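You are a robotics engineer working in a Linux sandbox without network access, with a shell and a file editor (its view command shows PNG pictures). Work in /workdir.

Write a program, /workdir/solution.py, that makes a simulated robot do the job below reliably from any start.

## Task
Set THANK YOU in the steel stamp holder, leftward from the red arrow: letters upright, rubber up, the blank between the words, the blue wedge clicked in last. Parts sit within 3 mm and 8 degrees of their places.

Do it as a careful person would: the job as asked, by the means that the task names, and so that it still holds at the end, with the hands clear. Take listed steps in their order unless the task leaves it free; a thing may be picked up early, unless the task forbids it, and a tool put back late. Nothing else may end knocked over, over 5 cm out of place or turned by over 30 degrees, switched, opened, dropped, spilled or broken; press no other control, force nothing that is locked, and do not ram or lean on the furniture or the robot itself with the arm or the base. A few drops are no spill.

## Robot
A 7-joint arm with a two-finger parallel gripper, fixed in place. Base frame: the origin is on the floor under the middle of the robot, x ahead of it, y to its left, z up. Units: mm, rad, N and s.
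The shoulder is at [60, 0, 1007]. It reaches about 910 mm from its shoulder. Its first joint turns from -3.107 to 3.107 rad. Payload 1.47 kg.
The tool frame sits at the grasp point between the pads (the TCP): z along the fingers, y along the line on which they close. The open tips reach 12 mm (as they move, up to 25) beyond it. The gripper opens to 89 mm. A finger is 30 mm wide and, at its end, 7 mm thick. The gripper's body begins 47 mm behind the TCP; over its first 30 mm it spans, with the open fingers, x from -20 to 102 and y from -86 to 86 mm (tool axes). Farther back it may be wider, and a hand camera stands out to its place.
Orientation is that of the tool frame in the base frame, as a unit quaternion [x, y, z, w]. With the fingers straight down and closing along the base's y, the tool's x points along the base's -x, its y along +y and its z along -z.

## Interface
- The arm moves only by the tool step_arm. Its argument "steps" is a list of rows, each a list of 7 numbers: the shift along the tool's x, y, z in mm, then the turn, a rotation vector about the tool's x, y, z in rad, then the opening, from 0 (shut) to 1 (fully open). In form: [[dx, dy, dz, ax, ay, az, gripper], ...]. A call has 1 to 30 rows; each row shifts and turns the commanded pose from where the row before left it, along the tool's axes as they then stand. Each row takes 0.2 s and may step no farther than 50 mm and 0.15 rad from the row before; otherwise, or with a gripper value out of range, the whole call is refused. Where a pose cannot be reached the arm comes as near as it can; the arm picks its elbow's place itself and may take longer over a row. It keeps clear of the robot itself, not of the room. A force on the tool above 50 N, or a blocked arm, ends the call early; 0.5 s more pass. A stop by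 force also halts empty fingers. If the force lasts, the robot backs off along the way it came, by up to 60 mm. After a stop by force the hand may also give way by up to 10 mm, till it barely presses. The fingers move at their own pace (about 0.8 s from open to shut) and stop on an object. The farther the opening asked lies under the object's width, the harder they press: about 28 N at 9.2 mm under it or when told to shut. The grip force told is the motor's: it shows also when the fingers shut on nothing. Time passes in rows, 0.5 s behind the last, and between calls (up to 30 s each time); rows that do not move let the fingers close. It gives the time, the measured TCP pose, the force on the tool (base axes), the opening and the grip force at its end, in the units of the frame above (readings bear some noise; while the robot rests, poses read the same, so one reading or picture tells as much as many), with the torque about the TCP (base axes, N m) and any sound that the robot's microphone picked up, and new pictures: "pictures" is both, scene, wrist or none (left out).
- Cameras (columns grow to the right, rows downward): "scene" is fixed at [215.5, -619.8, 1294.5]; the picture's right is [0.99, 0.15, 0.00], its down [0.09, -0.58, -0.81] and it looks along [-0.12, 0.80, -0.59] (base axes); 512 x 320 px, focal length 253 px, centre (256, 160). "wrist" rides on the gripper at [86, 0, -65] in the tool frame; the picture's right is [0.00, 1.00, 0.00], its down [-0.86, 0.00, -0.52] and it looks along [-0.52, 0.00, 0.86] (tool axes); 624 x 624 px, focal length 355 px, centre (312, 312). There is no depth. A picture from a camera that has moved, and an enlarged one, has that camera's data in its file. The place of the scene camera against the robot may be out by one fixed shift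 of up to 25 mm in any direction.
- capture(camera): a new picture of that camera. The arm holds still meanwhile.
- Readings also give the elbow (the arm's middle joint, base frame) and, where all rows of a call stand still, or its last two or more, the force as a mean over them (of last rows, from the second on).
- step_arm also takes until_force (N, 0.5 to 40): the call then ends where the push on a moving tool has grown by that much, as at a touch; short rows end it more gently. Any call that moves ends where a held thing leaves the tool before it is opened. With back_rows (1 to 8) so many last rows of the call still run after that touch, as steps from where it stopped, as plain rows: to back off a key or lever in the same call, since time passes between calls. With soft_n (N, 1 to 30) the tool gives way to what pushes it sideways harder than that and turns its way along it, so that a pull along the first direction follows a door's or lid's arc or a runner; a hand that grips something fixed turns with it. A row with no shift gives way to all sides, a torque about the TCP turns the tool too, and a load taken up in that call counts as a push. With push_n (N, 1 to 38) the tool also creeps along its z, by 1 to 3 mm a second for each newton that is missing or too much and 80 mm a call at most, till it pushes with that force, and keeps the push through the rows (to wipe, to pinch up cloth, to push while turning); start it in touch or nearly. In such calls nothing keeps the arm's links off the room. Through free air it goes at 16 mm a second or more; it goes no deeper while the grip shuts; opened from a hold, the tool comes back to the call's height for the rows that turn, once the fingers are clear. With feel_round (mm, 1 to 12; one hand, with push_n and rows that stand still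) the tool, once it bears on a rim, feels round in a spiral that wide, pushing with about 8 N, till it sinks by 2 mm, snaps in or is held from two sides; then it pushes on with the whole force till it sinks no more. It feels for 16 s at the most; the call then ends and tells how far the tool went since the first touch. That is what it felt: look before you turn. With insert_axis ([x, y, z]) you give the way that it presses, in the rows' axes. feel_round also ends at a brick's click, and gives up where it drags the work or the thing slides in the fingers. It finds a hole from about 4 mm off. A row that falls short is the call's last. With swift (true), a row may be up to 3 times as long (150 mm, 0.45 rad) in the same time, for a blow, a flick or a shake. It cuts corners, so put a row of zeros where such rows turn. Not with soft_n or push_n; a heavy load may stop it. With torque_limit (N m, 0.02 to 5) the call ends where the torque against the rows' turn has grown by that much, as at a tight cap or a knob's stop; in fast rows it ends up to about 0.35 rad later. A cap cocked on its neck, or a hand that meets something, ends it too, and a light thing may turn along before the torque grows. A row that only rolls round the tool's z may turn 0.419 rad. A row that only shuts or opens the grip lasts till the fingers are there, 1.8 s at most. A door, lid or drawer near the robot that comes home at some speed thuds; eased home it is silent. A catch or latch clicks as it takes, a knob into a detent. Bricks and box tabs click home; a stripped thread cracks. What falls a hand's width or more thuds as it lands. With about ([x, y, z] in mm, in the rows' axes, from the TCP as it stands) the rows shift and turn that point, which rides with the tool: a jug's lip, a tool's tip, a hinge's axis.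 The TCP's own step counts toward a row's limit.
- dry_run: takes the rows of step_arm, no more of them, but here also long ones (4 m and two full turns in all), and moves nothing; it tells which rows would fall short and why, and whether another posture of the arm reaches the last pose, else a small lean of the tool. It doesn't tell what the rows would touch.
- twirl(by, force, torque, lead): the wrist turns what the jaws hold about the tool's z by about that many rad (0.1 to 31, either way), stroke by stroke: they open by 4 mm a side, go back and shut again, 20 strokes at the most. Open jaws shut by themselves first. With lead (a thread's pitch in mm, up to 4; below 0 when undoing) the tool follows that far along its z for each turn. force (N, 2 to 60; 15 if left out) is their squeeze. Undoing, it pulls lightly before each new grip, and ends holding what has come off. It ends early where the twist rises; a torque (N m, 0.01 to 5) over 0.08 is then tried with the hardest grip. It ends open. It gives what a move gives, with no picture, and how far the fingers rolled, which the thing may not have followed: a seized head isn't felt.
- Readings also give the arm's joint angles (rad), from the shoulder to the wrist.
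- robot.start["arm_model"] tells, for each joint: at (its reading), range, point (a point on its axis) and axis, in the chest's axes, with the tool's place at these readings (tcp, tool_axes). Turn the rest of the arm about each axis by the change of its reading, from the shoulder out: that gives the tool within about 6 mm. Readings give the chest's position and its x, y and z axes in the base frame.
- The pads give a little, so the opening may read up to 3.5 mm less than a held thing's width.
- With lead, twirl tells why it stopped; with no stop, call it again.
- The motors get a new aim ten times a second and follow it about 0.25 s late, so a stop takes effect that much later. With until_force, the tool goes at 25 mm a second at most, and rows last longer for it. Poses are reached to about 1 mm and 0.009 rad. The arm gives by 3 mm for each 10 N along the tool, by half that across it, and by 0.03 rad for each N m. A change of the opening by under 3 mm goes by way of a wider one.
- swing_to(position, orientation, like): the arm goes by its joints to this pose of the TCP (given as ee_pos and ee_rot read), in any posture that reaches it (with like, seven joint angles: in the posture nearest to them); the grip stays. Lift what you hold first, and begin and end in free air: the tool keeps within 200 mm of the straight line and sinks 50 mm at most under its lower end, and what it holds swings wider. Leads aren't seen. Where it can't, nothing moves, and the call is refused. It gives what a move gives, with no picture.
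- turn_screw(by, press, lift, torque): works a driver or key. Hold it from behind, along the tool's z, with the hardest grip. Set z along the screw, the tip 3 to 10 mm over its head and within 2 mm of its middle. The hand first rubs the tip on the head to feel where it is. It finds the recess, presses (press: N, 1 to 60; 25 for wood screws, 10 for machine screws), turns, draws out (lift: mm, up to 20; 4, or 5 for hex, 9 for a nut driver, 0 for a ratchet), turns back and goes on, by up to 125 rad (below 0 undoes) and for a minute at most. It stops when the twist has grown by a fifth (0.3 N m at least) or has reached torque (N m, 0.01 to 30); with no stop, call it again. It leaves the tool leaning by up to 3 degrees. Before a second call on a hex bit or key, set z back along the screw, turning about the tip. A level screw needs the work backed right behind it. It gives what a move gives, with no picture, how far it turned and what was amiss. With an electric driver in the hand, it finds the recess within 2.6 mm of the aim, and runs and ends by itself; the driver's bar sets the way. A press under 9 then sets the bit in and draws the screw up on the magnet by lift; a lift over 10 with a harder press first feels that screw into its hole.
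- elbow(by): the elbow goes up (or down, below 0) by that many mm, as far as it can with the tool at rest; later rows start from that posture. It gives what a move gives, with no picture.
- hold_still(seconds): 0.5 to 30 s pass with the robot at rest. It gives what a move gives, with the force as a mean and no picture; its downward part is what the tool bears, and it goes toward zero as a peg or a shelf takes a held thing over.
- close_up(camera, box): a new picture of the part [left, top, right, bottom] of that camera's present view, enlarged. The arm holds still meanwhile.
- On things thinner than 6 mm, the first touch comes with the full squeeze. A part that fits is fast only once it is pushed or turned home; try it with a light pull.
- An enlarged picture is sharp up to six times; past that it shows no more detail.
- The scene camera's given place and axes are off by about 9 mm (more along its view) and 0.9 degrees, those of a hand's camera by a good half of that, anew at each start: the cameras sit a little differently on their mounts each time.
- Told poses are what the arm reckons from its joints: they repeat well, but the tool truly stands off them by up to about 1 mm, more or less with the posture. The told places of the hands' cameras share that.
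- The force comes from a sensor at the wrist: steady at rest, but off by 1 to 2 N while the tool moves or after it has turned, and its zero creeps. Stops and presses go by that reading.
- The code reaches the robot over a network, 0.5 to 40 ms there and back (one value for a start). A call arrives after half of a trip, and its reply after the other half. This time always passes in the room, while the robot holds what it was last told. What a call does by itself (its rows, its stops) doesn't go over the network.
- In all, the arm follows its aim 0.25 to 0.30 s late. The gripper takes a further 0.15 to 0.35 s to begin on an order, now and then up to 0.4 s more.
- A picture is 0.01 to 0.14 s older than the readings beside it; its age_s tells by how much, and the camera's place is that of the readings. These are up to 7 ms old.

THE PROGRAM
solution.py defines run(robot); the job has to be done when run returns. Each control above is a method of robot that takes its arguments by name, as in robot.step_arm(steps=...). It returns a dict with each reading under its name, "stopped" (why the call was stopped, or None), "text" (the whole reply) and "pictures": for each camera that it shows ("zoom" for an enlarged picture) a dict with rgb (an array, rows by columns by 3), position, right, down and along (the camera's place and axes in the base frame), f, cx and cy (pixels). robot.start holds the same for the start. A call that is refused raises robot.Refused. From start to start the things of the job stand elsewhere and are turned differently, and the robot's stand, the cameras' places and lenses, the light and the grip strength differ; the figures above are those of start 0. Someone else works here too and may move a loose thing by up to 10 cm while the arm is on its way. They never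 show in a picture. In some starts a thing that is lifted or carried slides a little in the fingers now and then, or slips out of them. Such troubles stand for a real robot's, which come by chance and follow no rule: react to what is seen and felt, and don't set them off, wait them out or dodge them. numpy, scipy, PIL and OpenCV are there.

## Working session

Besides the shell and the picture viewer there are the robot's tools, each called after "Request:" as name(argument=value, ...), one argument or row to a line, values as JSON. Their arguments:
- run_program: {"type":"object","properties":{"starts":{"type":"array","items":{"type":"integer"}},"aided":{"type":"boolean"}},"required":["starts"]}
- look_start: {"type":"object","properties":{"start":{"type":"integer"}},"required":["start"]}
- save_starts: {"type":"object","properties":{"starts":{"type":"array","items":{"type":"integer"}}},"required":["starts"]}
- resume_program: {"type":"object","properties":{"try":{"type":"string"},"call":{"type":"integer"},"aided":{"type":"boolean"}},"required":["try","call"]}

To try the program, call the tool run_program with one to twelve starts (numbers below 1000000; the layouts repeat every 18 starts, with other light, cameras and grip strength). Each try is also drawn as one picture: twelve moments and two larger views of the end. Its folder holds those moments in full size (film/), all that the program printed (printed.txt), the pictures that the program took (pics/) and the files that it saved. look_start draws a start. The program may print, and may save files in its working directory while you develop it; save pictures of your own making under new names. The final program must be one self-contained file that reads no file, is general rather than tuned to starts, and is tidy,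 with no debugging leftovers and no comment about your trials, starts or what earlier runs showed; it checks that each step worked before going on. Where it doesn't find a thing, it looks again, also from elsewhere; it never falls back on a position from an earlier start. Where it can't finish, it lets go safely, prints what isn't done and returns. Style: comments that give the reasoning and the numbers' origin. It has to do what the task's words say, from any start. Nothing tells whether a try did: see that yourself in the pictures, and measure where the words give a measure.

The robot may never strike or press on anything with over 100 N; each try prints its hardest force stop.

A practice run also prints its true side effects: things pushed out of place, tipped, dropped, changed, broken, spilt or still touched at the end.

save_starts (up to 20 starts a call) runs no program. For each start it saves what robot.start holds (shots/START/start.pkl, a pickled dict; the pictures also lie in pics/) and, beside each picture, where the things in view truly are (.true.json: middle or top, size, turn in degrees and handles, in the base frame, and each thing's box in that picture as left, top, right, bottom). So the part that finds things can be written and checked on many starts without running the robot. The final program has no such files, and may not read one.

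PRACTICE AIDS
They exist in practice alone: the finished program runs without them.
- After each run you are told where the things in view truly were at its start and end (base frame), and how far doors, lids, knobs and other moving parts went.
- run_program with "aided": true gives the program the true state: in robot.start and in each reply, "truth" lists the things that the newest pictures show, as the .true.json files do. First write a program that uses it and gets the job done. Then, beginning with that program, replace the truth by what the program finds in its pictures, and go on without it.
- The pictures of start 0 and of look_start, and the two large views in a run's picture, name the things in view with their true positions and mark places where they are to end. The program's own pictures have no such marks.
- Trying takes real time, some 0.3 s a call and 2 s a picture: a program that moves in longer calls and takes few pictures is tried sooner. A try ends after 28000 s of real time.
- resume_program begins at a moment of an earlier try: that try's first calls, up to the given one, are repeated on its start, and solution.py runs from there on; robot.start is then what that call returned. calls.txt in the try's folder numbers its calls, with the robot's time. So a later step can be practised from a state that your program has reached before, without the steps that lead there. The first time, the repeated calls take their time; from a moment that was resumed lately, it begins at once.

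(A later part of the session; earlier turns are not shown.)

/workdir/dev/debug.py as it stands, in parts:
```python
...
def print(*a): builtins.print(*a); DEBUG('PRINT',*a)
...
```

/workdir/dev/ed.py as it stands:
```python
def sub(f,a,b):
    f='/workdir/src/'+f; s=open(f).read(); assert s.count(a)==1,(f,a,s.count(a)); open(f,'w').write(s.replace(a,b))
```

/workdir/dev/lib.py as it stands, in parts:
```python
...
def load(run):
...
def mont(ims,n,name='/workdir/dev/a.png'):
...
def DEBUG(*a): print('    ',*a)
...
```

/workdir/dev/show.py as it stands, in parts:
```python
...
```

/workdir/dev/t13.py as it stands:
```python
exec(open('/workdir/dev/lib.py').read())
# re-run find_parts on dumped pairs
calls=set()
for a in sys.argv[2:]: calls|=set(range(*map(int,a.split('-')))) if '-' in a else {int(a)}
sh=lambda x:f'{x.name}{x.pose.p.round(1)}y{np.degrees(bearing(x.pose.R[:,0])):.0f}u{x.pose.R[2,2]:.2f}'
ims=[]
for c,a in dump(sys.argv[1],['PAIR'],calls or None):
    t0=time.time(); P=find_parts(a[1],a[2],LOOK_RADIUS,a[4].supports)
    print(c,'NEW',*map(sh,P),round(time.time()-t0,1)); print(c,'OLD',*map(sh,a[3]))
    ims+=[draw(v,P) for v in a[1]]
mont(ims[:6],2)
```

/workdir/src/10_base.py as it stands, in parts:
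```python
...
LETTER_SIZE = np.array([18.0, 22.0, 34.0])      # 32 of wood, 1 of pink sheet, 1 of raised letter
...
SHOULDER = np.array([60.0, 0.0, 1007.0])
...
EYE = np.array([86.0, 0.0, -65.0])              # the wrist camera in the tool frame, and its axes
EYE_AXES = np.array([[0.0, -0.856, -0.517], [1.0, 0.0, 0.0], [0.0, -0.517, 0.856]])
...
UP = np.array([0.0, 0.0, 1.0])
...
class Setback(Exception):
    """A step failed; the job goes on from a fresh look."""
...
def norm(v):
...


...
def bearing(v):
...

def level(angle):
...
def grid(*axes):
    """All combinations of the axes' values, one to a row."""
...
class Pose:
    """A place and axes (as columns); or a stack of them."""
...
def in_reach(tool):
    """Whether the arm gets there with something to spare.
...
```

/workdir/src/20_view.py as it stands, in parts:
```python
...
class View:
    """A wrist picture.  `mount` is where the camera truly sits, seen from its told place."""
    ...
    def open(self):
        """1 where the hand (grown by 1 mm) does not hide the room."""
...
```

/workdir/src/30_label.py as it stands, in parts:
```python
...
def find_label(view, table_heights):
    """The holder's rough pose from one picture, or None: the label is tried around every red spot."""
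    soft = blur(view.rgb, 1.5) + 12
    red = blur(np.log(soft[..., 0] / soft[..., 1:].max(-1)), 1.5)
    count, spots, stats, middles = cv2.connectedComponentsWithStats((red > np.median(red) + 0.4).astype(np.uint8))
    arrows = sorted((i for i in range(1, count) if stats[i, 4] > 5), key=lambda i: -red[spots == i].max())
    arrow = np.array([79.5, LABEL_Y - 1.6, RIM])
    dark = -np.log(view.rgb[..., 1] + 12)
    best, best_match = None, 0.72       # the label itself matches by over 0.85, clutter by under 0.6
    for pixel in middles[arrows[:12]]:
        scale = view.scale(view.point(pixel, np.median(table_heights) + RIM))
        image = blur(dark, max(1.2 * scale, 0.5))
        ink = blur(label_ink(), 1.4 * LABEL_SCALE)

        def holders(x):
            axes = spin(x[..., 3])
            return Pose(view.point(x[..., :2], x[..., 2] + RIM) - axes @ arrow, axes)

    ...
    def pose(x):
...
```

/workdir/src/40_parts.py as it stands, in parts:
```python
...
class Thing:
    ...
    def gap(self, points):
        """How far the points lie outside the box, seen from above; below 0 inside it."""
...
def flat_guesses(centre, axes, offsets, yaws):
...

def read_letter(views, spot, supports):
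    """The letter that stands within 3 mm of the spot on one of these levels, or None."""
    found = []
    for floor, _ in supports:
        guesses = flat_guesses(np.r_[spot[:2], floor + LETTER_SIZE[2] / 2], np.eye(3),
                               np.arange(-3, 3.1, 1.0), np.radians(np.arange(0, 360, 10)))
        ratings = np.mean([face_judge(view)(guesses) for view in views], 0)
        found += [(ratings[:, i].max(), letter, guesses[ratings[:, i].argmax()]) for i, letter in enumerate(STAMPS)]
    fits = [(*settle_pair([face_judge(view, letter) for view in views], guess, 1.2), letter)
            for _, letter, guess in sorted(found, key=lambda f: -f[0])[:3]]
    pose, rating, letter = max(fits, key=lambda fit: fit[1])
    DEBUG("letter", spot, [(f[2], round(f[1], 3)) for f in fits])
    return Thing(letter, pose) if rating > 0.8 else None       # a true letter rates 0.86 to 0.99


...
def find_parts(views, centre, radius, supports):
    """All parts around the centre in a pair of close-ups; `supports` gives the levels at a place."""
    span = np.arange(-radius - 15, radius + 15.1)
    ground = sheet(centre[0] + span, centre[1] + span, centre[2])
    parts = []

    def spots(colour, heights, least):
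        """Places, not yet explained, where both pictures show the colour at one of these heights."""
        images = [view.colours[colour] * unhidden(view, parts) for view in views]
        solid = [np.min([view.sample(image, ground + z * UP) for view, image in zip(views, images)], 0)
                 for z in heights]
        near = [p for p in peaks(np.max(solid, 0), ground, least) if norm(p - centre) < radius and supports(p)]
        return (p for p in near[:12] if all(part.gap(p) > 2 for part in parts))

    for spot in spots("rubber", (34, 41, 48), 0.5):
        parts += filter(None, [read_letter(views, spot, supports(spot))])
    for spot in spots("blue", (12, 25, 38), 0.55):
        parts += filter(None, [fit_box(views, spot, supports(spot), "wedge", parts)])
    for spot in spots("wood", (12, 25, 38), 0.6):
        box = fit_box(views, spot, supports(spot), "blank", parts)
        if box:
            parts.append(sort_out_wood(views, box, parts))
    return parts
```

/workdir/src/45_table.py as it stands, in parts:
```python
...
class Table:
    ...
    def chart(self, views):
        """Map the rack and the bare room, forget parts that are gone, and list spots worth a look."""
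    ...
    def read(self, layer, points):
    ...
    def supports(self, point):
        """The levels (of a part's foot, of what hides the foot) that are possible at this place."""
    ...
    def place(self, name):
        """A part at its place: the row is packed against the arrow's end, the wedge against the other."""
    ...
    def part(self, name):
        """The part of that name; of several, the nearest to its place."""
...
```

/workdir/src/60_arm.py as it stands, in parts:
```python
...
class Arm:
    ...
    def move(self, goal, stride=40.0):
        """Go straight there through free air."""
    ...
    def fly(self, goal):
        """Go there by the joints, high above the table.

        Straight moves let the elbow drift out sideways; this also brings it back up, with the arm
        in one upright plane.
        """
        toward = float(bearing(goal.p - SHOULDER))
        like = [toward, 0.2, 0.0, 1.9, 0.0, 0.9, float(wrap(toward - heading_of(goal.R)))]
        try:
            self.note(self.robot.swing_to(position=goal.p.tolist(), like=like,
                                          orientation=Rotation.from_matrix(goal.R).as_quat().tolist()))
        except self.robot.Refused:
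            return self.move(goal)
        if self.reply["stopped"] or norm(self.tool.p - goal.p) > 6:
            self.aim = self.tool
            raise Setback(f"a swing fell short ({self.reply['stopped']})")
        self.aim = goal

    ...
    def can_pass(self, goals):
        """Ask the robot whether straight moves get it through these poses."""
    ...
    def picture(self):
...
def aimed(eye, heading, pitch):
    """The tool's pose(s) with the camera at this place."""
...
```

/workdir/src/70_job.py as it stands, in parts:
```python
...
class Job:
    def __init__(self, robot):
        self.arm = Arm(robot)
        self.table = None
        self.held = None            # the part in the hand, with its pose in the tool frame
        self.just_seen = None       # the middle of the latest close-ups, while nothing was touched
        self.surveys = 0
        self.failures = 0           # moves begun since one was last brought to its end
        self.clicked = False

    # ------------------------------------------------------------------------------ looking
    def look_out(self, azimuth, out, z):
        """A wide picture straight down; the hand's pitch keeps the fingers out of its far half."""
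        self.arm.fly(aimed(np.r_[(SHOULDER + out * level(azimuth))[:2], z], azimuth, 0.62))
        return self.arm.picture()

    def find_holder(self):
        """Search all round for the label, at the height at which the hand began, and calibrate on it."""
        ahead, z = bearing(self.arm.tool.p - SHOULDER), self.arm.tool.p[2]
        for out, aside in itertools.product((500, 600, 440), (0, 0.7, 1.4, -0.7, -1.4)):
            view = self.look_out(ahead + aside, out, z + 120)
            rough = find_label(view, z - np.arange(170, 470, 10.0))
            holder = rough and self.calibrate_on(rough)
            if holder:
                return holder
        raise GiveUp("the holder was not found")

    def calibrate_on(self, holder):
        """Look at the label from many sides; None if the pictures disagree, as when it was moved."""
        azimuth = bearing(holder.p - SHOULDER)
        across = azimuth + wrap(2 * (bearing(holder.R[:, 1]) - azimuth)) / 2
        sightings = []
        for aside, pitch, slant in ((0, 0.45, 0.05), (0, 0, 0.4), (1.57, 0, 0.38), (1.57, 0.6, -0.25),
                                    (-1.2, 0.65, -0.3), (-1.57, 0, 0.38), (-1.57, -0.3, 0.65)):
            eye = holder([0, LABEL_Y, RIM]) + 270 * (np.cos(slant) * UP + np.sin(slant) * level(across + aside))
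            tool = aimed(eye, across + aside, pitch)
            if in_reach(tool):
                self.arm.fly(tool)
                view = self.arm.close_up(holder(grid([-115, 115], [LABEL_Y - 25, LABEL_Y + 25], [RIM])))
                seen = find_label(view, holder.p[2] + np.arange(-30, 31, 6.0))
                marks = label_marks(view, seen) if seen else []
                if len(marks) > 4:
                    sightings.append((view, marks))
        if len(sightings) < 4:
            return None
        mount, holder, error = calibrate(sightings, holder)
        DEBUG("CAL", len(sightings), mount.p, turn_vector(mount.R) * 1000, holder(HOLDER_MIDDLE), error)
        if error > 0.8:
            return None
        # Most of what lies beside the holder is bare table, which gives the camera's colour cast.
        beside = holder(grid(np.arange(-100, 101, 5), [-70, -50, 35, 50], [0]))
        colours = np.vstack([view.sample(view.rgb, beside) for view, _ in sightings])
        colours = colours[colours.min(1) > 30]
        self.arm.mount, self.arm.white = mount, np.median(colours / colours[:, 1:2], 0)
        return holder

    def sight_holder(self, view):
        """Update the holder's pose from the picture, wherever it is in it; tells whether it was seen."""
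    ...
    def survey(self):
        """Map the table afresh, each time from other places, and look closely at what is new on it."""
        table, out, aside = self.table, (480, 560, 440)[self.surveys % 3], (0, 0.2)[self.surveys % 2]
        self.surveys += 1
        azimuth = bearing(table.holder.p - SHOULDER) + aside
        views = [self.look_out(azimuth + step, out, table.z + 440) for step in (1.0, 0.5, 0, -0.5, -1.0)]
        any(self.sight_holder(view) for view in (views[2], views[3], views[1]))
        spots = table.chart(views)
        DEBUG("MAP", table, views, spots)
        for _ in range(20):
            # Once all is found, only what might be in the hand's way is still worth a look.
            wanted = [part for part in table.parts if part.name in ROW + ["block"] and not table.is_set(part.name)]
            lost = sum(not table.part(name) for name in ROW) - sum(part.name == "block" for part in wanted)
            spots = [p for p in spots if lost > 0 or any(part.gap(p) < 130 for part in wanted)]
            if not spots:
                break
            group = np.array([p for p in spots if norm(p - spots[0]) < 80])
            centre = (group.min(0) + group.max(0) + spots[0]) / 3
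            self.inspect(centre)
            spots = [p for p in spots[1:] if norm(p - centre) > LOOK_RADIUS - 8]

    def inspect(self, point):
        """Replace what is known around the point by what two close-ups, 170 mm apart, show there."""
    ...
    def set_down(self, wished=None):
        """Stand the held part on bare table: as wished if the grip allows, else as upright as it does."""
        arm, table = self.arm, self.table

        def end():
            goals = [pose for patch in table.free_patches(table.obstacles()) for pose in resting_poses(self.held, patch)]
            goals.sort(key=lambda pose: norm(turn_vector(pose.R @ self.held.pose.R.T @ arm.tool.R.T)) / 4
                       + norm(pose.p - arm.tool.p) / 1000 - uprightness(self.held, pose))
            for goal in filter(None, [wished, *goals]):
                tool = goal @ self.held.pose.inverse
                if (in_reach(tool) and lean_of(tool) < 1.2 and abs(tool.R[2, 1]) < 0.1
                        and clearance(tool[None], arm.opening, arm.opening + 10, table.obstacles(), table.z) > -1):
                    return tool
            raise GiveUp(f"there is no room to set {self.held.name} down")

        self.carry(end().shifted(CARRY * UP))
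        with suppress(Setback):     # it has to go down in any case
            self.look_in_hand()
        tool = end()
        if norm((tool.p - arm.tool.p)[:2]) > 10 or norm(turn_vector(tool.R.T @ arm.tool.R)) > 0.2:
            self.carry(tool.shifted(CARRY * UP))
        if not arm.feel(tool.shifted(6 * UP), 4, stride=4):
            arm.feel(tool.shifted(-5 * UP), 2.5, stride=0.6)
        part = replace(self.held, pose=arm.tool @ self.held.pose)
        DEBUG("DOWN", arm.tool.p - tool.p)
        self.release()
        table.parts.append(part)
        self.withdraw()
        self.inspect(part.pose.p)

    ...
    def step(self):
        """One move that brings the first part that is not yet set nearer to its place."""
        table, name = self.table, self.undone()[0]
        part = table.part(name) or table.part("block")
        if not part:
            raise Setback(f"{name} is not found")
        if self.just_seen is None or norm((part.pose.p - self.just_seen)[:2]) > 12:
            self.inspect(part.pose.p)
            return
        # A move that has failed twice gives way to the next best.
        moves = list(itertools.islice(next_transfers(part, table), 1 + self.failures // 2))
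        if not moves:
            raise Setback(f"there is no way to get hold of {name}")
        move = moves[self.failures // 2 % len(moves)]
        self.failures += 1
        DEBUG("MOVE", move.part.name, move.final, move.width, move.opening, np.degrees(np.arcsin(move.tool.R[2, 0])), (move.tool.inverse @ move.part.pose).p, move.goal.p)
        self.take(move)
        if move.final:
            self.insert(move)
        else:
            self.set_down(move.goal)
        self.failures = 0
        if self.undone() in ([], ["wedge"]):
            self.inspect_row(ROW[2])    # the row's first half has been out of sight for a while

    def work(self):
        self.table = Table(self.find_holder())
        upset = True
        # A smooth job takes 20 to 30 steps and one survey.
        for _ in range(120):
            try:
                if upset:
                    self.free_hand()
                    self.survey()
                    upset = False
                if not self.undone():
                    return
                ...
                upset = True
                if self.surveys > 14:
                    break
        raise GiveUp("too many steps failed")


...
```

```bash
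cd /workdir; grep -v "true\|letter" runs/015_start7/dbg.txt | cut -c1-260; cat runs/015_start7/calls.txt | cut -c1-400; grep -v "true\|letter\|fits" runs/015_start6/dbg.txt | cut -c1-200 | head -90
```

```text
[5] REFUSED swing_to it found no way there; nothing moved
[6] TEXT step_arm out of reach, approached as far as the arm can: row 6 (row 6: the arm would meet the robot's body; short by 36.0 mm and 0.07 rad)
[6] PRINT Not finished: a move fell short (out of reach).  Not set: T, H, A, N, K, blank, Y, O, U, wedge.
[6] CPU 1.05
1 3.0 s swing_to
2 3.1 s capture
3 6.2 s swing_to
4 6.2 s capture
5 9.3 s step_arm
[18] CAL 7 [-1.47  6.26 15.03] [5.62 1.04 7.04] [488.08 417.18 766.5 ] 0.32
[29] rack [657.84 188.72   2.35] 2.3975632
[29] MAP 42
[33] wedge [815.65 126.34 757.5 ] 2.15 1.58 1.09 0.51 2.16 [-1.   -0.01 -0.  ] [ 0.29  0.28 -0.86] [0.99 0.84] [0.98 0.8 ] [0.99 0.85] [0.99 0.83]
[33] PAIR   [787.65  77.34 757.5 ] K[776.1  57.2 774.5]y-133u1.00 N[803.1  92.  774.5]y-39u1.00 wedge[817.2 127.2 764.5]y138u0.00 
[37] PAIR   [662.99 238.67 757.5 ] E[657.  191.2 782.5]y-45u1.00 L[667.7 268.7 782.5]y-46u1.00 
[41] PAIR   [488.32 285.34 757.5 ] A[498.4 299.7 774.5]y-166u1.00 T[468.2 251.  774.5]y-120u1.00 
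[45] PAIR   [407.65 332.67 757.5 ] O[408.3 330.4 774.5]y-31u1.00 
[49] PAIR   [522.32 212.01 757.5 ] F[546.5 214.2 782.5]y-46u1.00 H[472.2 196.7 774.5]y123u1.00 
[53] blank [640.99 -43.33 757.5 ] 0.72 0.47 0.43 0.13 0.90 [ 0.21  0.98 -0.  ] [3.5  0.05 2.74] [0.9  0.08] [0.53 0.25] [0.89 0.17] [0.51 0.47]
[53] blank [628.99 -30.33 757.5 ] 0.66 0.44 0.24 0.13 0.89 [ 0.21  0.98 -0.07] [ 0.54 -0.26  7.26] [0.89 0.08] [0.5  0.24] [0.89 0.14] [0.5  0.48]
[53] PAIR   [668.99   2.67 757.5 ] U[693.8 -16.7 774.5]y11u1.00 Y[659.   12.6 774.5]y35u1.00 
[57] blank [580.65  83.67 757.5 ] 1.62 1.03 0.99 0.95 1.47 [ 0.02 -0.01  1.  ] [-0.06 -0.31 -0.74] [0.96 0.6 ] [1.  0.6] [0.93 0.53] [0.99 0.74]
[57] print 0.9883158
[57] blank [567.65  28.67 757.5 ] 0.08 -0.03 -0.35 -0.64 0.85 [-1.    0.02  0.  ] [ 2.8  -1.26 14.  ] [0.4  0.09] [0.87 0.05] [0.56 0.62] [0.83 0.13]
[57] blank [526.65  65.67 757.5 ] 0.58 0.46 0.17 -0.88 0.87 [ 0.23 -0.09  0.97] [-3.31  2.12 27.18] [0.48 0.25] [0.77 0.3 ] [0.65 0.58] [0.8  0.35]
[57] PAIR   [579.65  84.67 757.5 ] blank[581.2  84.7 773.5]y47u1.00 
[61] blank [425.65 170.67 757.5 ] 0.45 0.40 0.13 -0.49 0.69 [0.16 0.99 0.02] [-2.38  2.45 -1.31] [0.58 0.14] [0.69 0.13] [0.75 0.45] [0.64 0.2 ]
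[61] PAIR   [471.65 198.67 757.5 ] T[469.4 250.6 774.5]y-120u1.00 H[472.6 196.  774.5]y123u1.00 
[65] wedge [815.65 127.67 757.5 ] 2.19 1.55 1.14 0.36 2.15 [-1.   -0.03 -0.02] [ 0.14  0.07 -0.29] [0.99 0.8 ] [0.97 0.82] [0.99 0.83] [0.98 0.82]
[65] PAIR   [811.65 122.67 757.5 ] N[803.   92.5 774.5]y141u1.00 wedge[817.  127.6 764.5]y138u0.00 
[69] blank [850.32 279.67 757.5 ] 1.15 1.00 0.89 0.36 1.17 [-1.    0.06 -0.04] [ 3.3   2.08 -1.14] [0.7  0.53] [0.69 0.53] [0.73 0.63] [0.72 0.69]
[69] blank [834.32 290.67 757.5 ] 1.08 0.93 0.90 0.74 1.21 [-0.25  0.97 -0.03] [-1.39 -1.7   7.54] [0.66 0.48] [0.67 0.35] [0.7  0.64] [0.72 0.67]
[69] blank [833.32 304.67 757.5 ] 1.08 0.93 0.91 0.86 1.20 [-0.23  0.96 -0.17] [-1.57 -2.55  8.34] [0.66 0.48] [0.67 0.35] [0.72 0.66] [0.69 0.65]
[69] PAIR   [848.32 262.67 757.5 ]  
[73] PAIR   [348.99 264.67 757.5 ]  
[77] PAIR   [469.44 250.57 757.5 ] A[499.  299.2 774.5]y-166u1.00 T[468.7 250.6 774.5]y-120u1.00 H[471.9 196.  774.5]y122u1.00 
[77] MOVE T True 22.00 34.00 0.00 [-9.   0.  25.2] [548.33 363.89 780.5 ]
[80] GLANCE  T[467.4 250.7 774.5]y-120u1.00 [-0.52 -1.22 -0.  ] [ 0.    0.   -0.01] 0.97 33.90
[87] LABEL [ 0.24 -0.18  0.  ] -45.62
[88] HAND  T[537.  333.9 847. ]y-46u1.00 [ 0.05 -0.72  0.2 ] -0.13 22.00
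[88] ROOM [5.6]
[92] ENTER 0 [-4.36 -0.57 -0.13] 0.00 -0.30 0.60 
[94] SLIDE [-1.96 -0.11  0.57] True
[95] SLIDE [ 0.02 -0.52  1.77] True
[102] PAIR   [535.83 376.52 757.5 ] T[548.4 363.9 780.5]y-46u1.00 
[102] ROW T [-0.26  0.21  0.  ]
[106] blank [450.94 142.01 757.5 ] 0.41 0.41 0.34 -0.09 0.79 [-0.94  0.    0.33] [  6.07 -14.35  16.06] [0.61 0.1 ] [0.65 0.17] [0.72 0.12] [0.7  0.45]
[106] blank [429.94 165.01 757.5 ] 0.53 0.11 -0.07 -0.29 0.60 [0.18 0.98 0.03] [-2.35  1.82  4.78] [0.63 0.21] [0.63 0.19] [0.59 0.22] [0.69 0.47]
[106] blank [422.94 174.01 757.5 ] 0.45 0.12 -0.07 -0.23 0.60 [0.18 0.98 0.01] [-0.22 -0.21  4.86] [0.6  0.19] [0.61 0.21] [0.59 0.21] [0.69 0.47]
[106] PAIR   [471.94 196.01 757.5 ] H[472.6 195.7 774.5]y-58u1.00 
[106] MOVE H True 22.00 34.00 0.00 [ 9.   0.  25.2] [535.86 376.41 780.5 ]
[109] GLANCE  H[471.5 197.4 774.5]y-57u1.00 [-1.98  0.06 -0.  ] [0.   0.   0.06] 1.00 34.30
[116] LABEL [-0.59 -0.94  0.  ] -45.56
[117] HAND  H[460.3 412.9 846.9]y-46u1.00 [-0.38  0.25  0.25] 1.51 22.00
[117] ROOM [0.45]
[121] ENTER 0 [-4.19  0.69 -0.35] -0.20 -0.10 0.70 
[123] SLIDE [-0.5   0.3   0.35] True
[130] PAIR   [534.8 376.2 757.5] H[535.3 376.9 780.5]y134u1.00 T[548.3 364.2 780.5]y-46u1.00 
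[130] ROW H [-0.53 -0.25  0.  ] T [-0.34  0.23  0.  ]
[134] PAIR   [498.96 299.16 757.5 ] A[498.3 299.6 774.5]y-166u1.00 
[134] MOVE A True 22.00 34.00 0.00 [-9.   0.  25.2] [523.24 389.52 780.5 ]
[137] GLANCE  A[497.1 300.1 774.5]y-166u1.00 [-1.02 -0.78 -0.  ] [ 0.    0.   -0.18] 0.99 42.00
[144] LABEL [-0.03  0.01  0.  ] -45.61
[145] HAND  A[536.1 333.9 845.7]y-46u1.00 [ 0.09 -0.6   0.42] -0.17 22.00
[145] ROOM [2.32]
[149] ENTER 0 [-4.2  -0.63 -0.34] -0.70 -0.70 0.40 
[151] SLIDE [-0.52 -0.31  0.86] True
[158] PAIR   [535.85 376.72 757.5 ] H[536.1 377.1 780.5]y134u1.00 
[158] ROW H [-0.19 -0.18  0.  ]
[158] PRINT Looking again: T is not found.
[169] rack [657.61 191.39   2.35] 2.3845432
[169] MAP 28
[173] blank [403.65 165.67 757.5 ] 0.43 0.39 0.26 -0.48 0.70 [-0.57 -0.12  0.81] [-0.91  5.11 19.07] [0.81 0.11] [0.47 0.06] [0.91 0.34] [0.5  0.11]
[173] blank [429.65 133.67 757.5 ] 0.54 0.39 0.30 0.17 0.55 [-0.99  0.01 -0.15] [-2.41  1.7   8.55] [0.68 0.13] [0.56 0.22] [0.73 0.15] [0.53 0.34]
[173] blank [438.65 121.67 757.5 ] 0.40 0.39 0.36 0.20 0.73 [-0.97 -0.2   0.15] [  0.03 -10.33  17.17] [0.66 0.19] [0.61 0.09] [0.71 0.49] [0.67 0.08]
[173] PAIR   [447.65 176.67 757.5 ]  
[177] PAIR   [814.99 385.34 757.5 ]  
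[181] blank [852.32 279.67 757.5 ] 1.09 0.90 0.89 0.79 1.21 [-0.94 -0.33 -0.11] [ 4.37 -8.16  4.5 ] [0.72 0.52] [0.73 0.6 ] [0.76 0.64] [0.78 0.71]
[181] blank [836.32 293.67 757.5 ] 1.10 1.07 0.97 0.97 1.18 [-0.96  0.05 -0.28] [-9.88 12.35  5.  ] [0.71 0.54] [0.75 0.61] [0.74 0.65] [0.66 0.65]
[181] blank [821.32 306.67 757.5 ] 1.09 1.05 0.98 0.95 1.19 [-0.26  0.97 -0.05] [1.44 0.57 1.69] [0.68 0.54] [0.77 0.55] [0.71 0.64] [0.7  0.65]
[181] blank [839.32 319.67 757.5 ] 0.93 0.87 0.82 0.72 0.99 [-0.14  0.99 -0.03] [ 8.29 -6.15  2.7 ] [0.61 0.49] [0.62 0.58] [0.66 0.66] [0.7  0.61]
[181] PAIR   [830.32 288.67 757.5 ]  
[185] blank [128.32 404.01 757.5 ] 1.02 0.52 0.32 -2.36 1.29 [-0.77  0.63  0.1 ] [ 2.9   2.61 10.97] [0.97 0.07] [0.78 0.16] [0.92 0.2 ] [0.82 0.25]
[185] blank [118.32 434.01 757.5 ] 0.99 0.89 0.75 -1.96 1.33 [-0.77  0.64  0.01] [-2.3   4.87 12.58] [0.96 0.09] [0.74 0.07] [0.95 0.27] [0.82 0.23]
[185] blank [128.32 422.01 757.5 ] 0.83 0.65 -2.30 -2.51 1.26 [-0.84  0.54 -0.02] [-0.8   0.07 12.7 ] [0.94 0.06] [0.82 0.08] [0.92 0.2 ] [0.86 0.14]
[185] blank [170.32 418.01 757.5 ] 0.57 -0.02 -0.30 -0.60 0.76 [-0.99  0.04  0.15] [-0.36 -6.05 -0.31] [0.53 0.13] [0.81 0.06] [0.49 0.21] [0.91 0.2 ]
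[185] blank [180.32 409.01 757.5 ] 0.57 0.22 0.09 -0.83 0.78 [-1.    0.04  0.02] [  5.63 -12.1   -1.26] [0.53 0.12] [0.8  0.06] [0.55 0.17] [0.91 0.28]
[185] blank [137.32 453.01 757.5 ] -1.69 -2.00 -3.75 -4.76 1.09 [-0.87 -0.46 -0.18] [-20.18 -22.21  10.53] [0.49 0.17] [0.79 0.12] [0.83 0.23] [0.81 0.09]
[185] blank [116.32 474.01 757.5 ] 0.03 -2.36 -2.86 -2.99 1.45 [-0.53 -0.6   0.6 ] [-20.01 -10.97  11.19] [0.49 0.12] [0.94 0.09] [0.98 0.21] [0.83 0.34]
[185] blank [153.32 436.01 757.5 ] 0.56 0.11 -0.75 -6.63 1.05 [ 0.56 -0.79  0.25] [-31.69 -15.62  27.04] [0.51 0.13] [0.78 0.06] [0.94 0.16] [0.82 0.24]
[185] PAIR   [148.32 442.01 757.5 ]  
[189] PAIR   [278.99 812.01 757.5 ]  
[193] wedge [790.99 449.01 757.5 ] 0.53 0.39 0.36 0.29 0.71 [-0.41 -0.35  0.84] [-9.21  0.23 13.91] [0.46 0.52] [0.57 0.37] [0.52 0.71] [0.64 0.67]
[193] wedge [805.99 437.01 757.5 ] 0.15 0.06 0.05 -0.32 0.68 [ 0.39 -0.14  0.91] [-8.49  5.08 13.89] [0.42 0.62] [0.42 0.31] [0.51 0.62] [0.72 0.61]
[193] PAIR   [814.99 464.01 757.5 ]  
[197] wedge [788.65 526.67 757.5 ] 0.86 0.76 0.66 0.43 1.15 [-0.21  0.97 -0.11] [-3.2  -5.67 12.05] [0.79 0.47] [0.55 0.47] [0.74 0.68] [0.69 0.67]
[197] PAIR   [785.65 516.67 757.5 ]  
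[201] PAIR   [613.65 698.67 757.5 ]  
[205] blank [ 532.32 -107.33  757.5 ] 1.53 1.36 1.08 0.95 1.81 [0.6  0.57 0.56] [ 3.87 -2.79 20.81] [1.   0.11] [1.   0.07] [0.99 0.31] [1.   0.32]
```

```bash
cd /workdir && grep -B1 -A1 "REFUSED\|TEXT" runs/015_start6/dbg.txt | grep -v "blank\|wedge" | cut -c1-220 | head -24; ls runs/015_start7 runs/015_start7/pics; python dev/show.py 015_start6 PAIR 624 2 158; cat dev/geo2.py | head -50
```

```text
[213] PAIR   [199.65 214.67 757.5 ]  
[216] REFUSED swing_to it found no way there; nothing moved
[217] TEXT step_arm out of reach, approached as far as the arm can: row 2 (row 2: the arm would meet the robot's body; short by 17.0 mm and 0.0 rad)
[217] PRINT Looking again: a move fell short (out of reach).
--
[268] PAIR   [-72.35 814.67 757.5 ]  
[271] REFUSED swing_to it found no way there; nothing moved
[272] TEXT step_arm out of reach, approached as far as the arm can: row 2 (row 2: the arm would meet the robot's body; short by 11.0 mm and 0.0 rad)
[272] PRINT Looking again: a move fell short (out of reach).
[274] REFUSED swing_to it found no way there; nothing moved
[284] rack [657.3  189.83   2.35] 2.388729
--
[328] PAIR   [167.65 866.67 757.5 ]  
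[331] REFUSED swing_to it found no way there; nothing moved
[332] TEXT step_arm out of reach, approached as far as the arm can: row 1 (row 1: the arm would meet the robot's body; short by 16.0 mm and 0.0 rad)
[332] PRINT Looking again: a move fell short (out of reach).
--
[403] PAIR   [155.65 250.67 757.5 ]  
[406] REFUSED swing_to it found no way there; nothing moved
[407] TEXT step_arm out of reach, approached as far as the arm can: row 4 (row 4: the arm would meet the robot's body; short by 11.0 mm and 0.0 rad)
[407] PRINT Looking again: a move fell short (out of reach).
[409] REFUSED swing_to it found no way there; nothing moved
[419] rack [658.3  188.64   2.35] 2.3959718
--
runs/015_start7:
calls.txt
dbg.txt
dump.pkl
film
film.png
pics
printed.txt
solution.py

runs/015_start7/pics:
000_scene.json
000_scene.png
000_wrist.json
000_wrist.png
002_wrist.json
002_wrist.png
005_wrist.json
005_wrist.png
import pickle, numpy as np, cv2
from scipy.optimize import least_squares
np.set_printoptions(precision=2,suppress=True,linewidth=170)
L=pickle.load(open('runs/008_start0/log.pkl','rb'))
M=cv2.imread('dev/label.png')[...,::-1].astype('f')
# label corners -> provisional frame, 10 px/mm
src=np.float32([[99.3,378.7],[1611.2,371.4],[1611.6,514.6],[99.7,522.6]])
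k=8.46
dst=np.float32([[-89.37,8.48],[89.37,8.48],[89.37,-8.48],[-89.37,-8.48]])
Hm=cv2.getPerspectiveTransform(src,np.float32(dst*[10,-10]+[1100,520]))
R=cv2.warpPerspective(M,Hm,(2200,700),flags=cv2.INTER_CUBIC); g=R[...,1]
for x0,x1 in((110,190),(2010,2090),(1400,1500),(700,800)):
    p=g[:,x0:x1].mean(1); d=np.abs(np.gradient(p)); print([(round((520-i)/10,1),int(np.gradient(p)[i])) for i in range(1,699) if d[i]>6 and d[i]>=d[i-1] and d[i]>d[i+1]])
p=g[250:330].mean(0); d=np.abs(np.gradient(p)); print([(round((i-1100)/10,1),int(np.gradient(p)[i])) for i in range(1,2199) if d[i]>6 and d[i]>=d[i-1] and d[i]>d[i+1]])
lab=g[442:598,215:1985]; ink=(lab<0.62*lab[-4:].mean(0)).astype('uint8')
n,l,st,c=cv2.connectedComponentsWithStats(ink)
for s in sorted(st[1:].tolist()): print('u %.2f %.2f v %.2f %.2f'%((s[0]+215-.5-1100)/10,(s[0]+s[2]+215-.5-1100)/10,(520-s[1]-s[3]-442+.5)/10,(520-s[1]-442+.5)/10),s[4])
col=np.nonzero(ink[:,900])[0]; print('shaft',(520-442-col[[0,-1]]+[.5,-.5])/10); row=np.nonzero(ink[50,500:800])[0]; print('head base',(row[-1]+715.5-1100)/10)
out=[]
yaw=dict(t=134,h=-66,a=176,n=76,k=-45,y=154,o=-45,u=-79,e=-45,f=-45,l=-45)
for t,p,q,_,c in L:
    if len(t)>1: continue
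    im=c['rgb'].astype('f'); a=np.radians(yaw[t]); X=np.array([np.cos(a),np.sin(a),0]); ang=np.arctan2(X@c['down'],X@c['right'])
    b=cv2.GaussianBlur(im,(0,0),1.5)+3; pk=((np.log(b[...,0]/b[...,1])>.27)&(np.log(b[...,1]/b[...,2])<.3)&(b[...,0]>100)).astype('uint8')
    pk=cv2.morphologyEx(pk,cv2.MORPH_OPEN,np.ones((3,3))); pk[:140]=0;pk[480:]=0;pk[:,:140]=0;pk[:,460:]=0
    (cx,cy),(w,h),an=cv2.minAreaRect(np.argwhere(pk)[:,::-1].astype('f')); an=np.radians(an); an=an+np.round((ang-an)/(np.pi/2))*np.pi/2
    s=c['f']/252; print(t,w/s,h/s,np.degrees(an-ang))
    U,V=np.meshgrid((np.arange(300)-150)/14,(np.arange(350)-175)/14)
    r=cv2.remap(c['rgb'],(cx+s*(U*np.cos(an)-V*np.sin(an))).astype('f'),(cy+s*(U*np.sin(an)+V*np.cos(an))).astype('f'),cv2.INTER_CUBIC)
    out.append((t,r))
pickle.dump(out,open('dev/glyphs.pkl','wb'))
S=dict(t=[[(-5,7.5),(5,7.5)],[(0,7.5),(0,-7.5)]],h=[[(-5,7.5),(-5,-7.5)],[(5,7.5),(5,-7.5)],[(-5,0),(5,0)]],a=[[(-5,-7.5),(0,7.5),(5,-7.5)],[(-3,-2),(3,-2)]],
n=[[(5,-7.5),(5,7.5),(-5,-7.5),(-5,7.5)]],k=[[(5,7.5),(5,-7.5)],[(-5,7.5),(5,-1)],[(2,1),(-5,-7.5)]],y=[[(-5,7.5),(0,0),(5,7.5)],[(0,0),(0,-7.5)]],
o=[[(5*np.cos(a),7.5*np.sin(a)) for a in np.linspace(0,2*np.pi,17)]],u=[[(-5,7.5),(-5,-3),(-3.5,-6.3),(0,-7.5),(3.5,-6.3),(5,-3),(5,7.5)]],e=[[(-5,7.5),(5,7.5),(5,-7.5),(-5,-7.5)],[(5,0),(-3,0)]],f=[[(-5,7.5),(5,7.5),(5,-7.5)],[(5,0),(-3,0)]],l=[[(5,7.5),(5,-7.5),(-5,-7.5)]])
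for t,r in out:
    m=(abs(U)<7.6)&(abs(V)<9.6); m[::2]=0; P=np.c_[U[m],-V[m]]; I=r[...,0][m].astype(float); lo,hi=np.percentile(I,[10,70]); I=np.clip((hi*.8-I)/(hi*.8-lo),0,1)
    ns=[len(s) for s in S[t]]
    def f(x):
        d=np.full(len(P),99.);i=0;pts=x[1:].reshape(-1,2)
        for n in ns:
            for a,b in zip(pts[i:i+n-1],pts[i+1:i+n]):
                tt=np.clip((P-a)@(b-a)/((b-a)@(b-a)),0,1); d=np.minimum(d,np.linalg.norm(P-a-tt[:,None]*(b-a),axis=1))
            i+=n
        return np.r_[1/(1+np.exp(np.minimum((d-x[0]/2)/.1,30)))-I,(x-x0)*.3]
    x0=np.r_[2.6,np.concatenate(S[t]).ravel()]; x=least_squares(f,x0,max_nfev=30).x
    print(t,round(x[0],2),np.round(x[1:].reshape(-1,2),1).tolist())
```

View /workdir/dev/a.png

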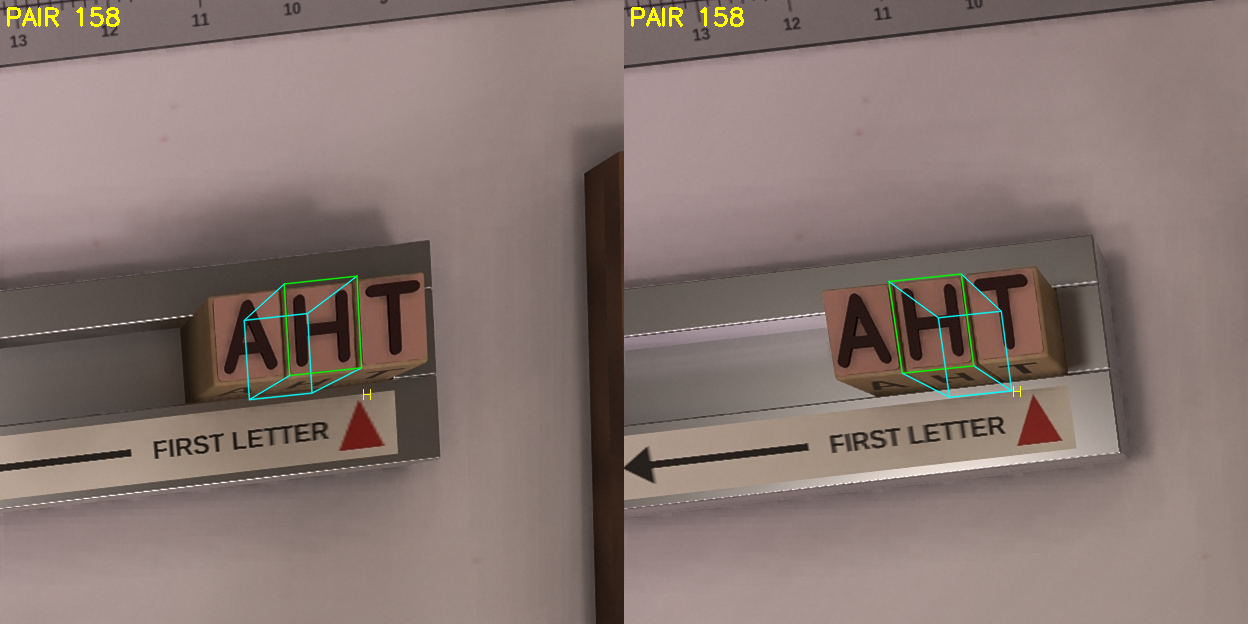

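View /workdir/runs/015_start7/film.png

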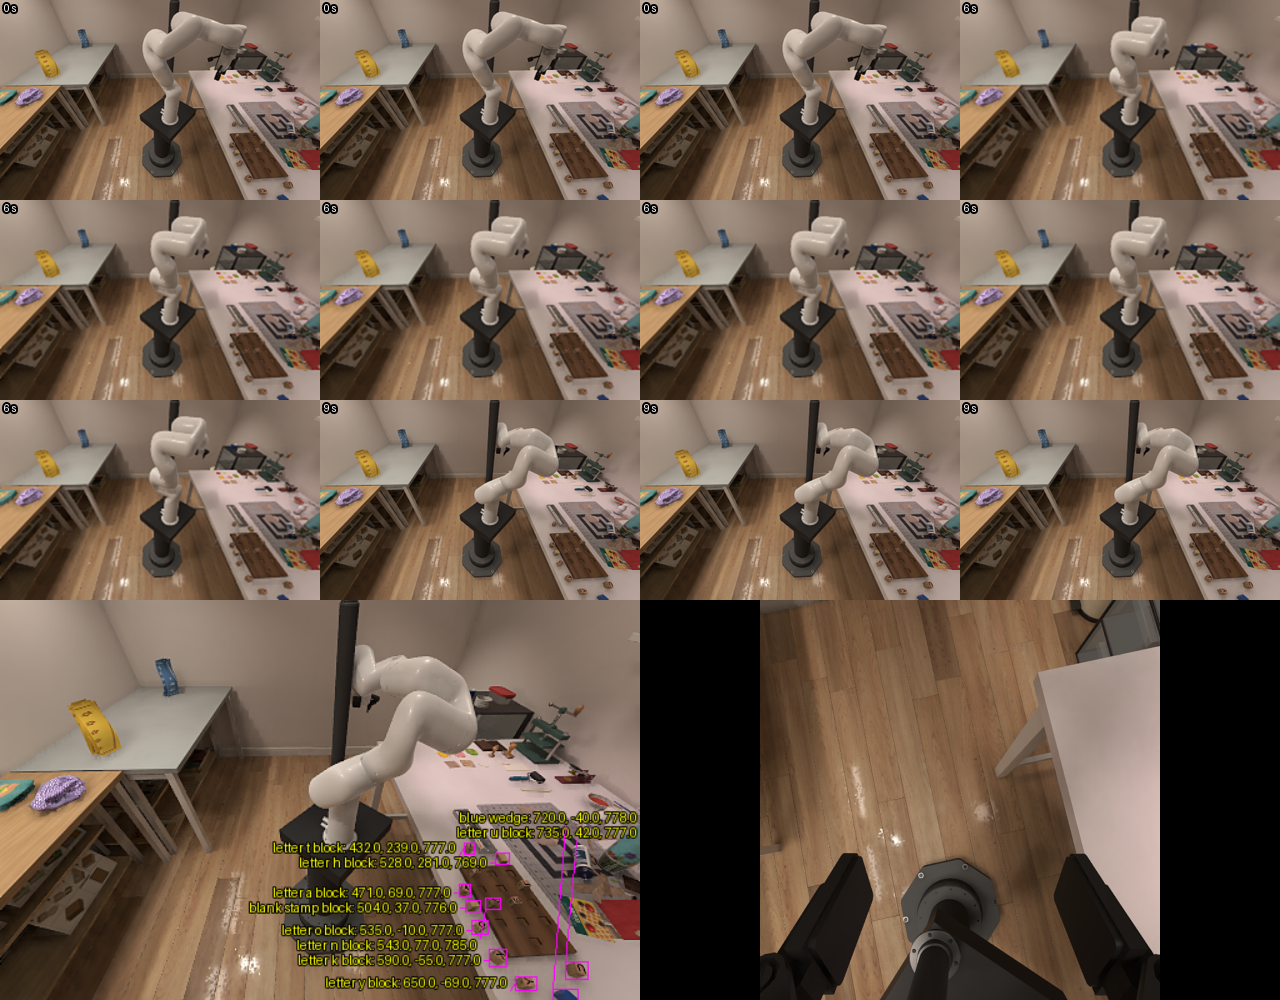

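```bash
cd /workdir && cat > dev/t16.py <<'EOF'
exec(open('/workdir/dev/lib.py').read())
import json
ims=[]
for n in ('000','002','005'):
    f=f'runs/015_start7/pics/{n}_wrist'; j=json.load(open(f+'.json')); print(j); ims.append(np.array(Image.open(f+'.png'))[...,:3])
mont(ims,3)
for s in range(18):
    d=pickle.load(open(f'shots/{s}/start.pkl','rb')); import json
    T=[t for f in glob.glob(f'shots/{s}/pics/*.true.json') for t in (lambda x:x if isinstance(x,list) else x.get('things',[]))(json.load(open(f))) if 'holder' in t['name']]
    p=np.array(d['ee_pos']); h=np.array(T[0].get('centre',T[0].get('middle'))) if T else p*np.nan
    print(s,p,np.degrees(bearing(p-SHOULDER)).round(),'holder',np.degrees(bearing(h-SHOULDER)).round(),norm((h-SHOULDER)[:2]).round(),'cam',np.array(d['pictures']['scene']['position']))
EOF
python dev/t16.py
```

```text
{'position': [129.1, 294.2, 1109.0], 'right': [-0.0015, 1.0, -0.0025], 'down': [0.8565, 0.0026, 0.5162], 'along': [0.5162, -0.0013, -0.8565], 'f': 355.2, 'cx': 312.0, 'cy': 312.0, 'age_s': 0.106}
{'position': [293.7, 442.1, 1164.5], 'right': [0.8837, -0.4681, -0.0036], 'down': [-0.4671, -0.8812, -0.0731], 'along': [0.031, 0.0663, -0.9973], 'f': 355.2, 'cx': 312.0, 'cy': 312.0, 'age_s': 0.095}
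{'position': [-45.7, 488.1, 1164.1], 'right': [0.9769, 0.2136, -0.0034], 'down': [0.2127, -0.974, -0.0779], 'along': [-0.0199, 0.0753, -0.997], 'f': 355.2, 'cx': 312.0, 'cy': 312.0, 'age_s': 0.087}
0 [ 382.4  -84.8 1080.4] -15.0 holder nan nan cam [ 215.5 -619.8 1294.5]
1 [ 371.7  117.6 1054.9] 21.0 holder nan nan cam [  71.2 -479.4 1293.3]
2 [ 469.1  254.6 1083.1] 32.0 holder 44.0 497.0 cam [  60.8 -466.9 1462.1]
3 [ 399.3  354.7 1086.1] 46.0 holder 44.0 548.0 cam [  52.3 -613.8 1306. ]
4 [ 414.   232.4 1042.8] 33.0 holder 34.0 558.0 cam [ 411.9  476.1 1290.1]
5 [ 456.3  277.8 1032.5] 35.0 holder 44.0 548.0 cam [ 228.6 -465.3 1304.7]
6 [ 457.6   71.5 1011. ] 10.0 holder 44.0 598.0 cam [  48.9  630.4 1444.5]
7 [ 215.   294.9 1044.9] 62.0 holder 44.0 498.0 cam [ 381.4 -479.2 1451.2]
8 [ 343.8  310.  1105.9] 48.0 holder 39.0 551.0 cam [ 230.3  617.7 1300.1]
9 [ 380.4  -63.5 1096.4] -11.0 holder nan nan cam [  47.8 -467.5 1297.7]
10 [ 477.6   28.2 1050.4] 4.0 holder nan nan cam [ 216.9 -612.5 1313.2]
11 [ 451.1   37.9 1019.8] 6.0 holder 39.0 551.0 cam [  70.8  475.7 1456.6]
12 [ 443.4  167.9 1047.3] 24.0 holder 44.0 448.0 cam [ 244.1  628.  1297.8]
13 [  74.7  356.5 1067.8] 88.0 holder 73.0 621.0 cam [ 392.6 -614.7 1465.7]
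14 [144.9 471.2 999.2] 80.0 holder 56.0 506.0 cam [ 409.6 -615.4 1305. ]
15 [ 414.2   52.8 1070.6] 8.0 holder nan nan cam [ 391.5  486.  1442.8]
16 [ 438.7  304.2 1047.2] 39.0 holder 44.0 548.0 cam [ 410.9 -622.1 1453.7]
17 [ 391.1   21.6 1101.3] 4.0 holder nan nan cam [ 216.8  472.8 1450.7]
```

View /workdir/dev/a.png

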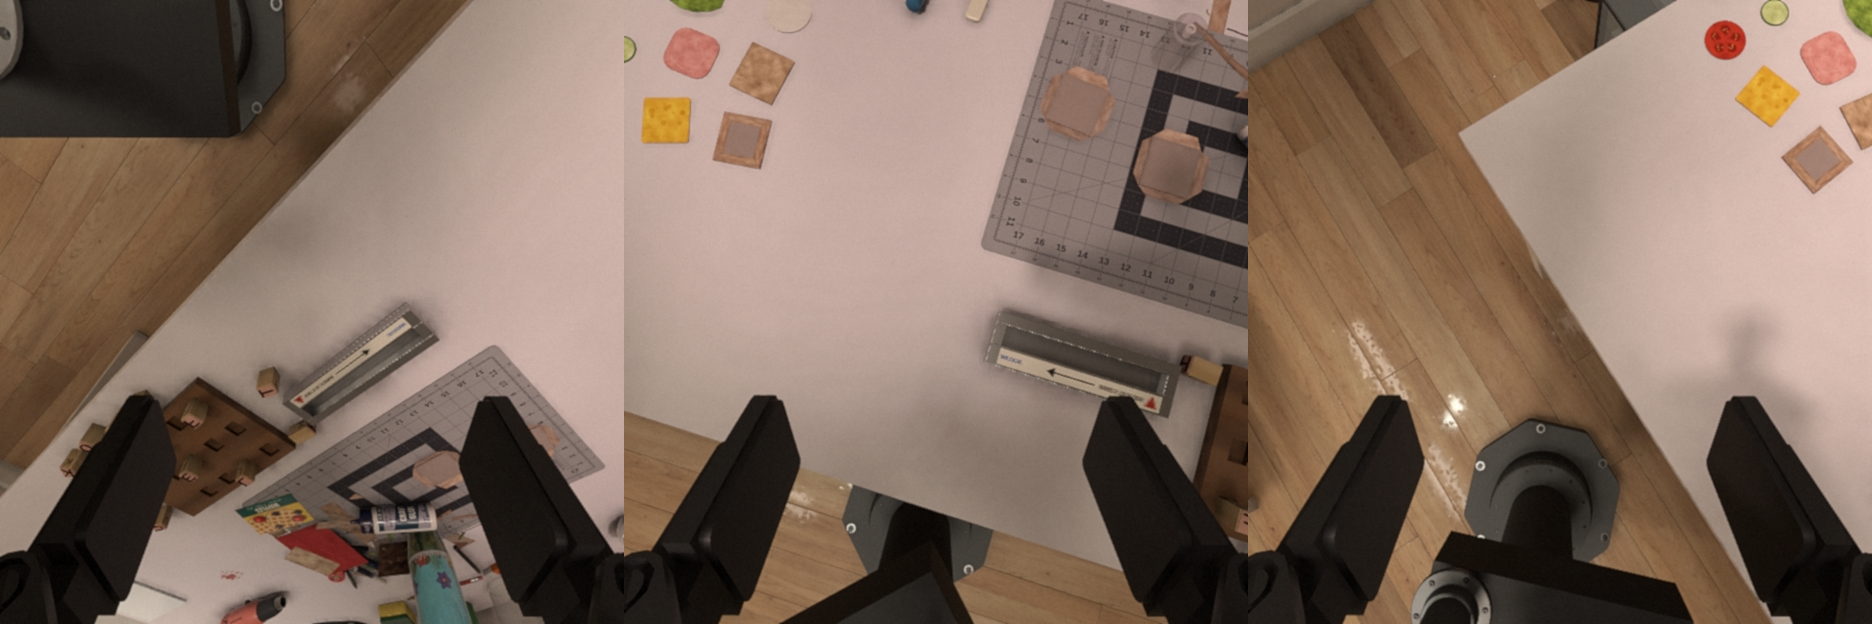

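```bash
cd /workdir && python - <<'EOF'
exec(open('dev/ed.py').read())
sub('30_label.py','''    dark = -np.log(view.rgb[..., 1] + 12)
''','''    dark = -np.log(view.rgb[..., 1] + 12)
    dark[view.open == 0] = np.percentile(dark, 40)      # a black finger must not count as print
''')
sub('40_parts.py','''    """The letter that stands within 3 mm of the spot on one of these levels, or None."""
    found = []
    for floor, _ in supports:
        guesses = flat_guesses(np.r_[spot[:2], floor + LETTER_SIZE[2] / 2], np.eye(3),
                               np.arange(-3, 3.1, 1.0), np.radians(np.arange(0, 360, 10)))
''','''    """A new letter that stands within 9 mm of the spot on one of these levels, or None."""
    found = []
    for floor, _ in supports:
        guesses = flat_guesses(np.r_[spot[:2], floor + LETTER_SIZE[2] / 2], np.eye(3),
                               np.linspace(-9, 9, 15), np.radians(np.arange(0, 360, 10)))
        for other in others:
            guesses = guesses[other.gap(guesses.p) > 1]
''')
sub('40_parts.py','def read_letter(views, spot, supports):','def read_letter(views, spot, supports, others):')
sub('40_parts.py','''        return (p for p in near[:12] if all(part.gap(p) > 2 for part in parts))

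    for spot in spots("rubber", (34, 41, 48), 0.5):
        parts += filter(None, [read_letter(views, spot, supports(spot))])
''','''        for p in near[:8]:
            if all(part.gap(p) > 2 for part in parts) and all(norm(p - q) > 3 for c, q in tried if c == colour):
                tried.append((colour, p))
                yield p

    # Letters side by side make one spot, so the search is repeated with those found masked out.
    known = -1
    while known < len(parts):
        known = len(parts)
        for spot in spots("rubber", (34, 41, 48), 0.45):
            parts += filter(None, [read_letter(views, spot, supports(spot), parts)])
''')
sub('40_parts.py','''    parts = []

    def spots''','''    parts, tried = [], []

    def spots''')
sub('60_arm.py','''        except self.robot.Refused:
            return self.move(goal)
''','''        except self.robot.Refused as refusal:
            if not self.can_pass([goal]):
                raise Setback("the arm finds no way") from refusal
            return self.move(goal)
''')
sub('70_job.py','''    def look_out(self, azimuth, out, z):
        """A wide picture straight down; the hand's pitch keeps the fingers out of its far half."""
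        self.arm.fly(aimed(np.r_[(SHOULDER + out * level(azimuth))[:2], z], azimuth, 0.62))
        return self.arm.picture()
''','''    def look_out(self, places, z):
        """Wide pictures straight down from those places (distance, azimuth) that the arm gets to."""
        for out, azimuth in places:
            with suppress(Setback):
                # This pitch keeps the fingers out of the picture's far half.
                self.arm.fly(aimed(np.r_[(SHOULDER + out * level(azimuth))[:2], z], azimuth, 0.62))
                yield self.arm.picture()
''')
sub('70_job.py','''        for out, aside in itertools.product((500, 600, 440), (0, 0.7, 1.4, -0.7, -1.4)):
            view = self.look_out(ahead + aside, out, z + 120)
''','''        for view in self.look_out(grid([470, 580, 420], ahead + np.array([0, 0.5, -0.5, 1, -1, 1.5, -1.5])), z + 120):
''')
sub('70_job.py','''            if in_reach(tool):
                self.arm.fly(tool)
''','''            if not in_reach(tool):
                continue
            with suppress(Setback):
                self.arm.fly(tool)
''')
sub('70_job.py','''        views = [self.look_out(azimuth + step, out, table.z + 440) for step in (1.0, 0.5, 0, -0.5, -1.0)]
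        any(self.sight_holder(view) for view in (views[2], views[3], views[1]))
        spots = table.chart(views)
        DEBUG("MAP", table, views, spots)
''','''        views = list(self.look_out(grid([out], azimuth + np.linspace(0.9, -1.1, 5)), table.z + 440))
        if len(views) < 3:
            raise Setback("the table cannot be overlooked")
        for view in sorted(views, key=lambda view: norm(view.eye.p - table.holder.p)):
            if self.sight_holder(view):
                break
        spots = table.chart(views)
        if self.surveys > 1:        # parts in the slot merge on the map
            spots = [table.place(name).pose.p * [1, 1, 0] + table.z * UP for name in ("A", "O")] + spots
        DEBUG("MAP", table, views, spots)
''')
sub('70_job.py','''            self.inspect(centre)
            spots''','''            with suppress(Setback):
                self.inspect(centre)
            spots''')
sub('70_job.py','''        self.failures += 1
        DEBUG("MOVE"''','''        DEBUG("MOVE"''')
sub('70_job.py','''                if self.surveys > 14:
                    break
''','''                self.failures += 1
                if self.failures > 7:
                    break
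''')
sub('70_job.py','# moves begun since one was last brought to its end','# setbacks since a move was last brought to its end')
EOF
python dev/t13.py 015_start6 158 33 | sed 's/  */ /g;s/array//g'; cat > dev/t17.py <<'EOF'
exec(open('/workdir/dev/lib.py').read())
import json
f=f'runs/015_start7/pics/002_wrist'; j=json.load(open(f+'.json')); j['rgb']=np.array(Image.open(f+'.png'))[...,:3]
v=View(j,I,89,I); v.tool=v.told@Pose(EYE,EYE_AXES).inverse
r=find_label(v,1045-np.arange(170,470,10.)); print(r and r.p)
EOF
python dev/t17.py
```

```text
 letter [775.65 57.34 757.5 ] [('K', 0.966), ('Y', 0.748), ('A', 0.693)]
 letter [803.65 92.34 757.5 ] [('N', 0.967), ('A', 0.735), ('Y', 0.727)]
 wedge [815.65 126.34 757.5 ] [2.15, 1.58, 1.09, 0.51] 2.16 [-1. -0.01 -0. ] [ 0.29 0.28 -0.86] [([0.99, 0.84]), ([0.98, 0.8 ]), ([0.99, 0.85]), ([0.99, 0.83])]
33 NEW K[776.1 57.2 774.5]y-133u1.00 N[803.1 92. 774.5]y-39u1.00 wedge[817.2 127.2 764.5]y138u0.00 1.7
33 OLD K[776.1 57.2 774.5]y-133u1.00 N[803.1 92. 774.5]y-39u1.00 wedge[817.2 127.2 764.5]y138u0.00
 letter [535.85 376.72 757.5 ] [('H', 0.98), ('N', 0.782), ('Y', 0.715)]
 letter [551.85 363.72 757.5 ] [('T', 0.981), ('T', 0.738), ('Y', 0.703)]
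 letter [523.85 394.72 757.5 ] [('A', 0.979), ('Y', 0.827), ('K', 0.606)]
158 NEW H[536.1 377.1 780.5]y134u1.00 T[549. 364.4 780.5]y-46u1.00 A[523.5 390.3 780.5]y-46u1.00 1.9
158 OLD H[536.1 377.1 780.5]y134u1.00
[422.28 347.76 762.85]
```

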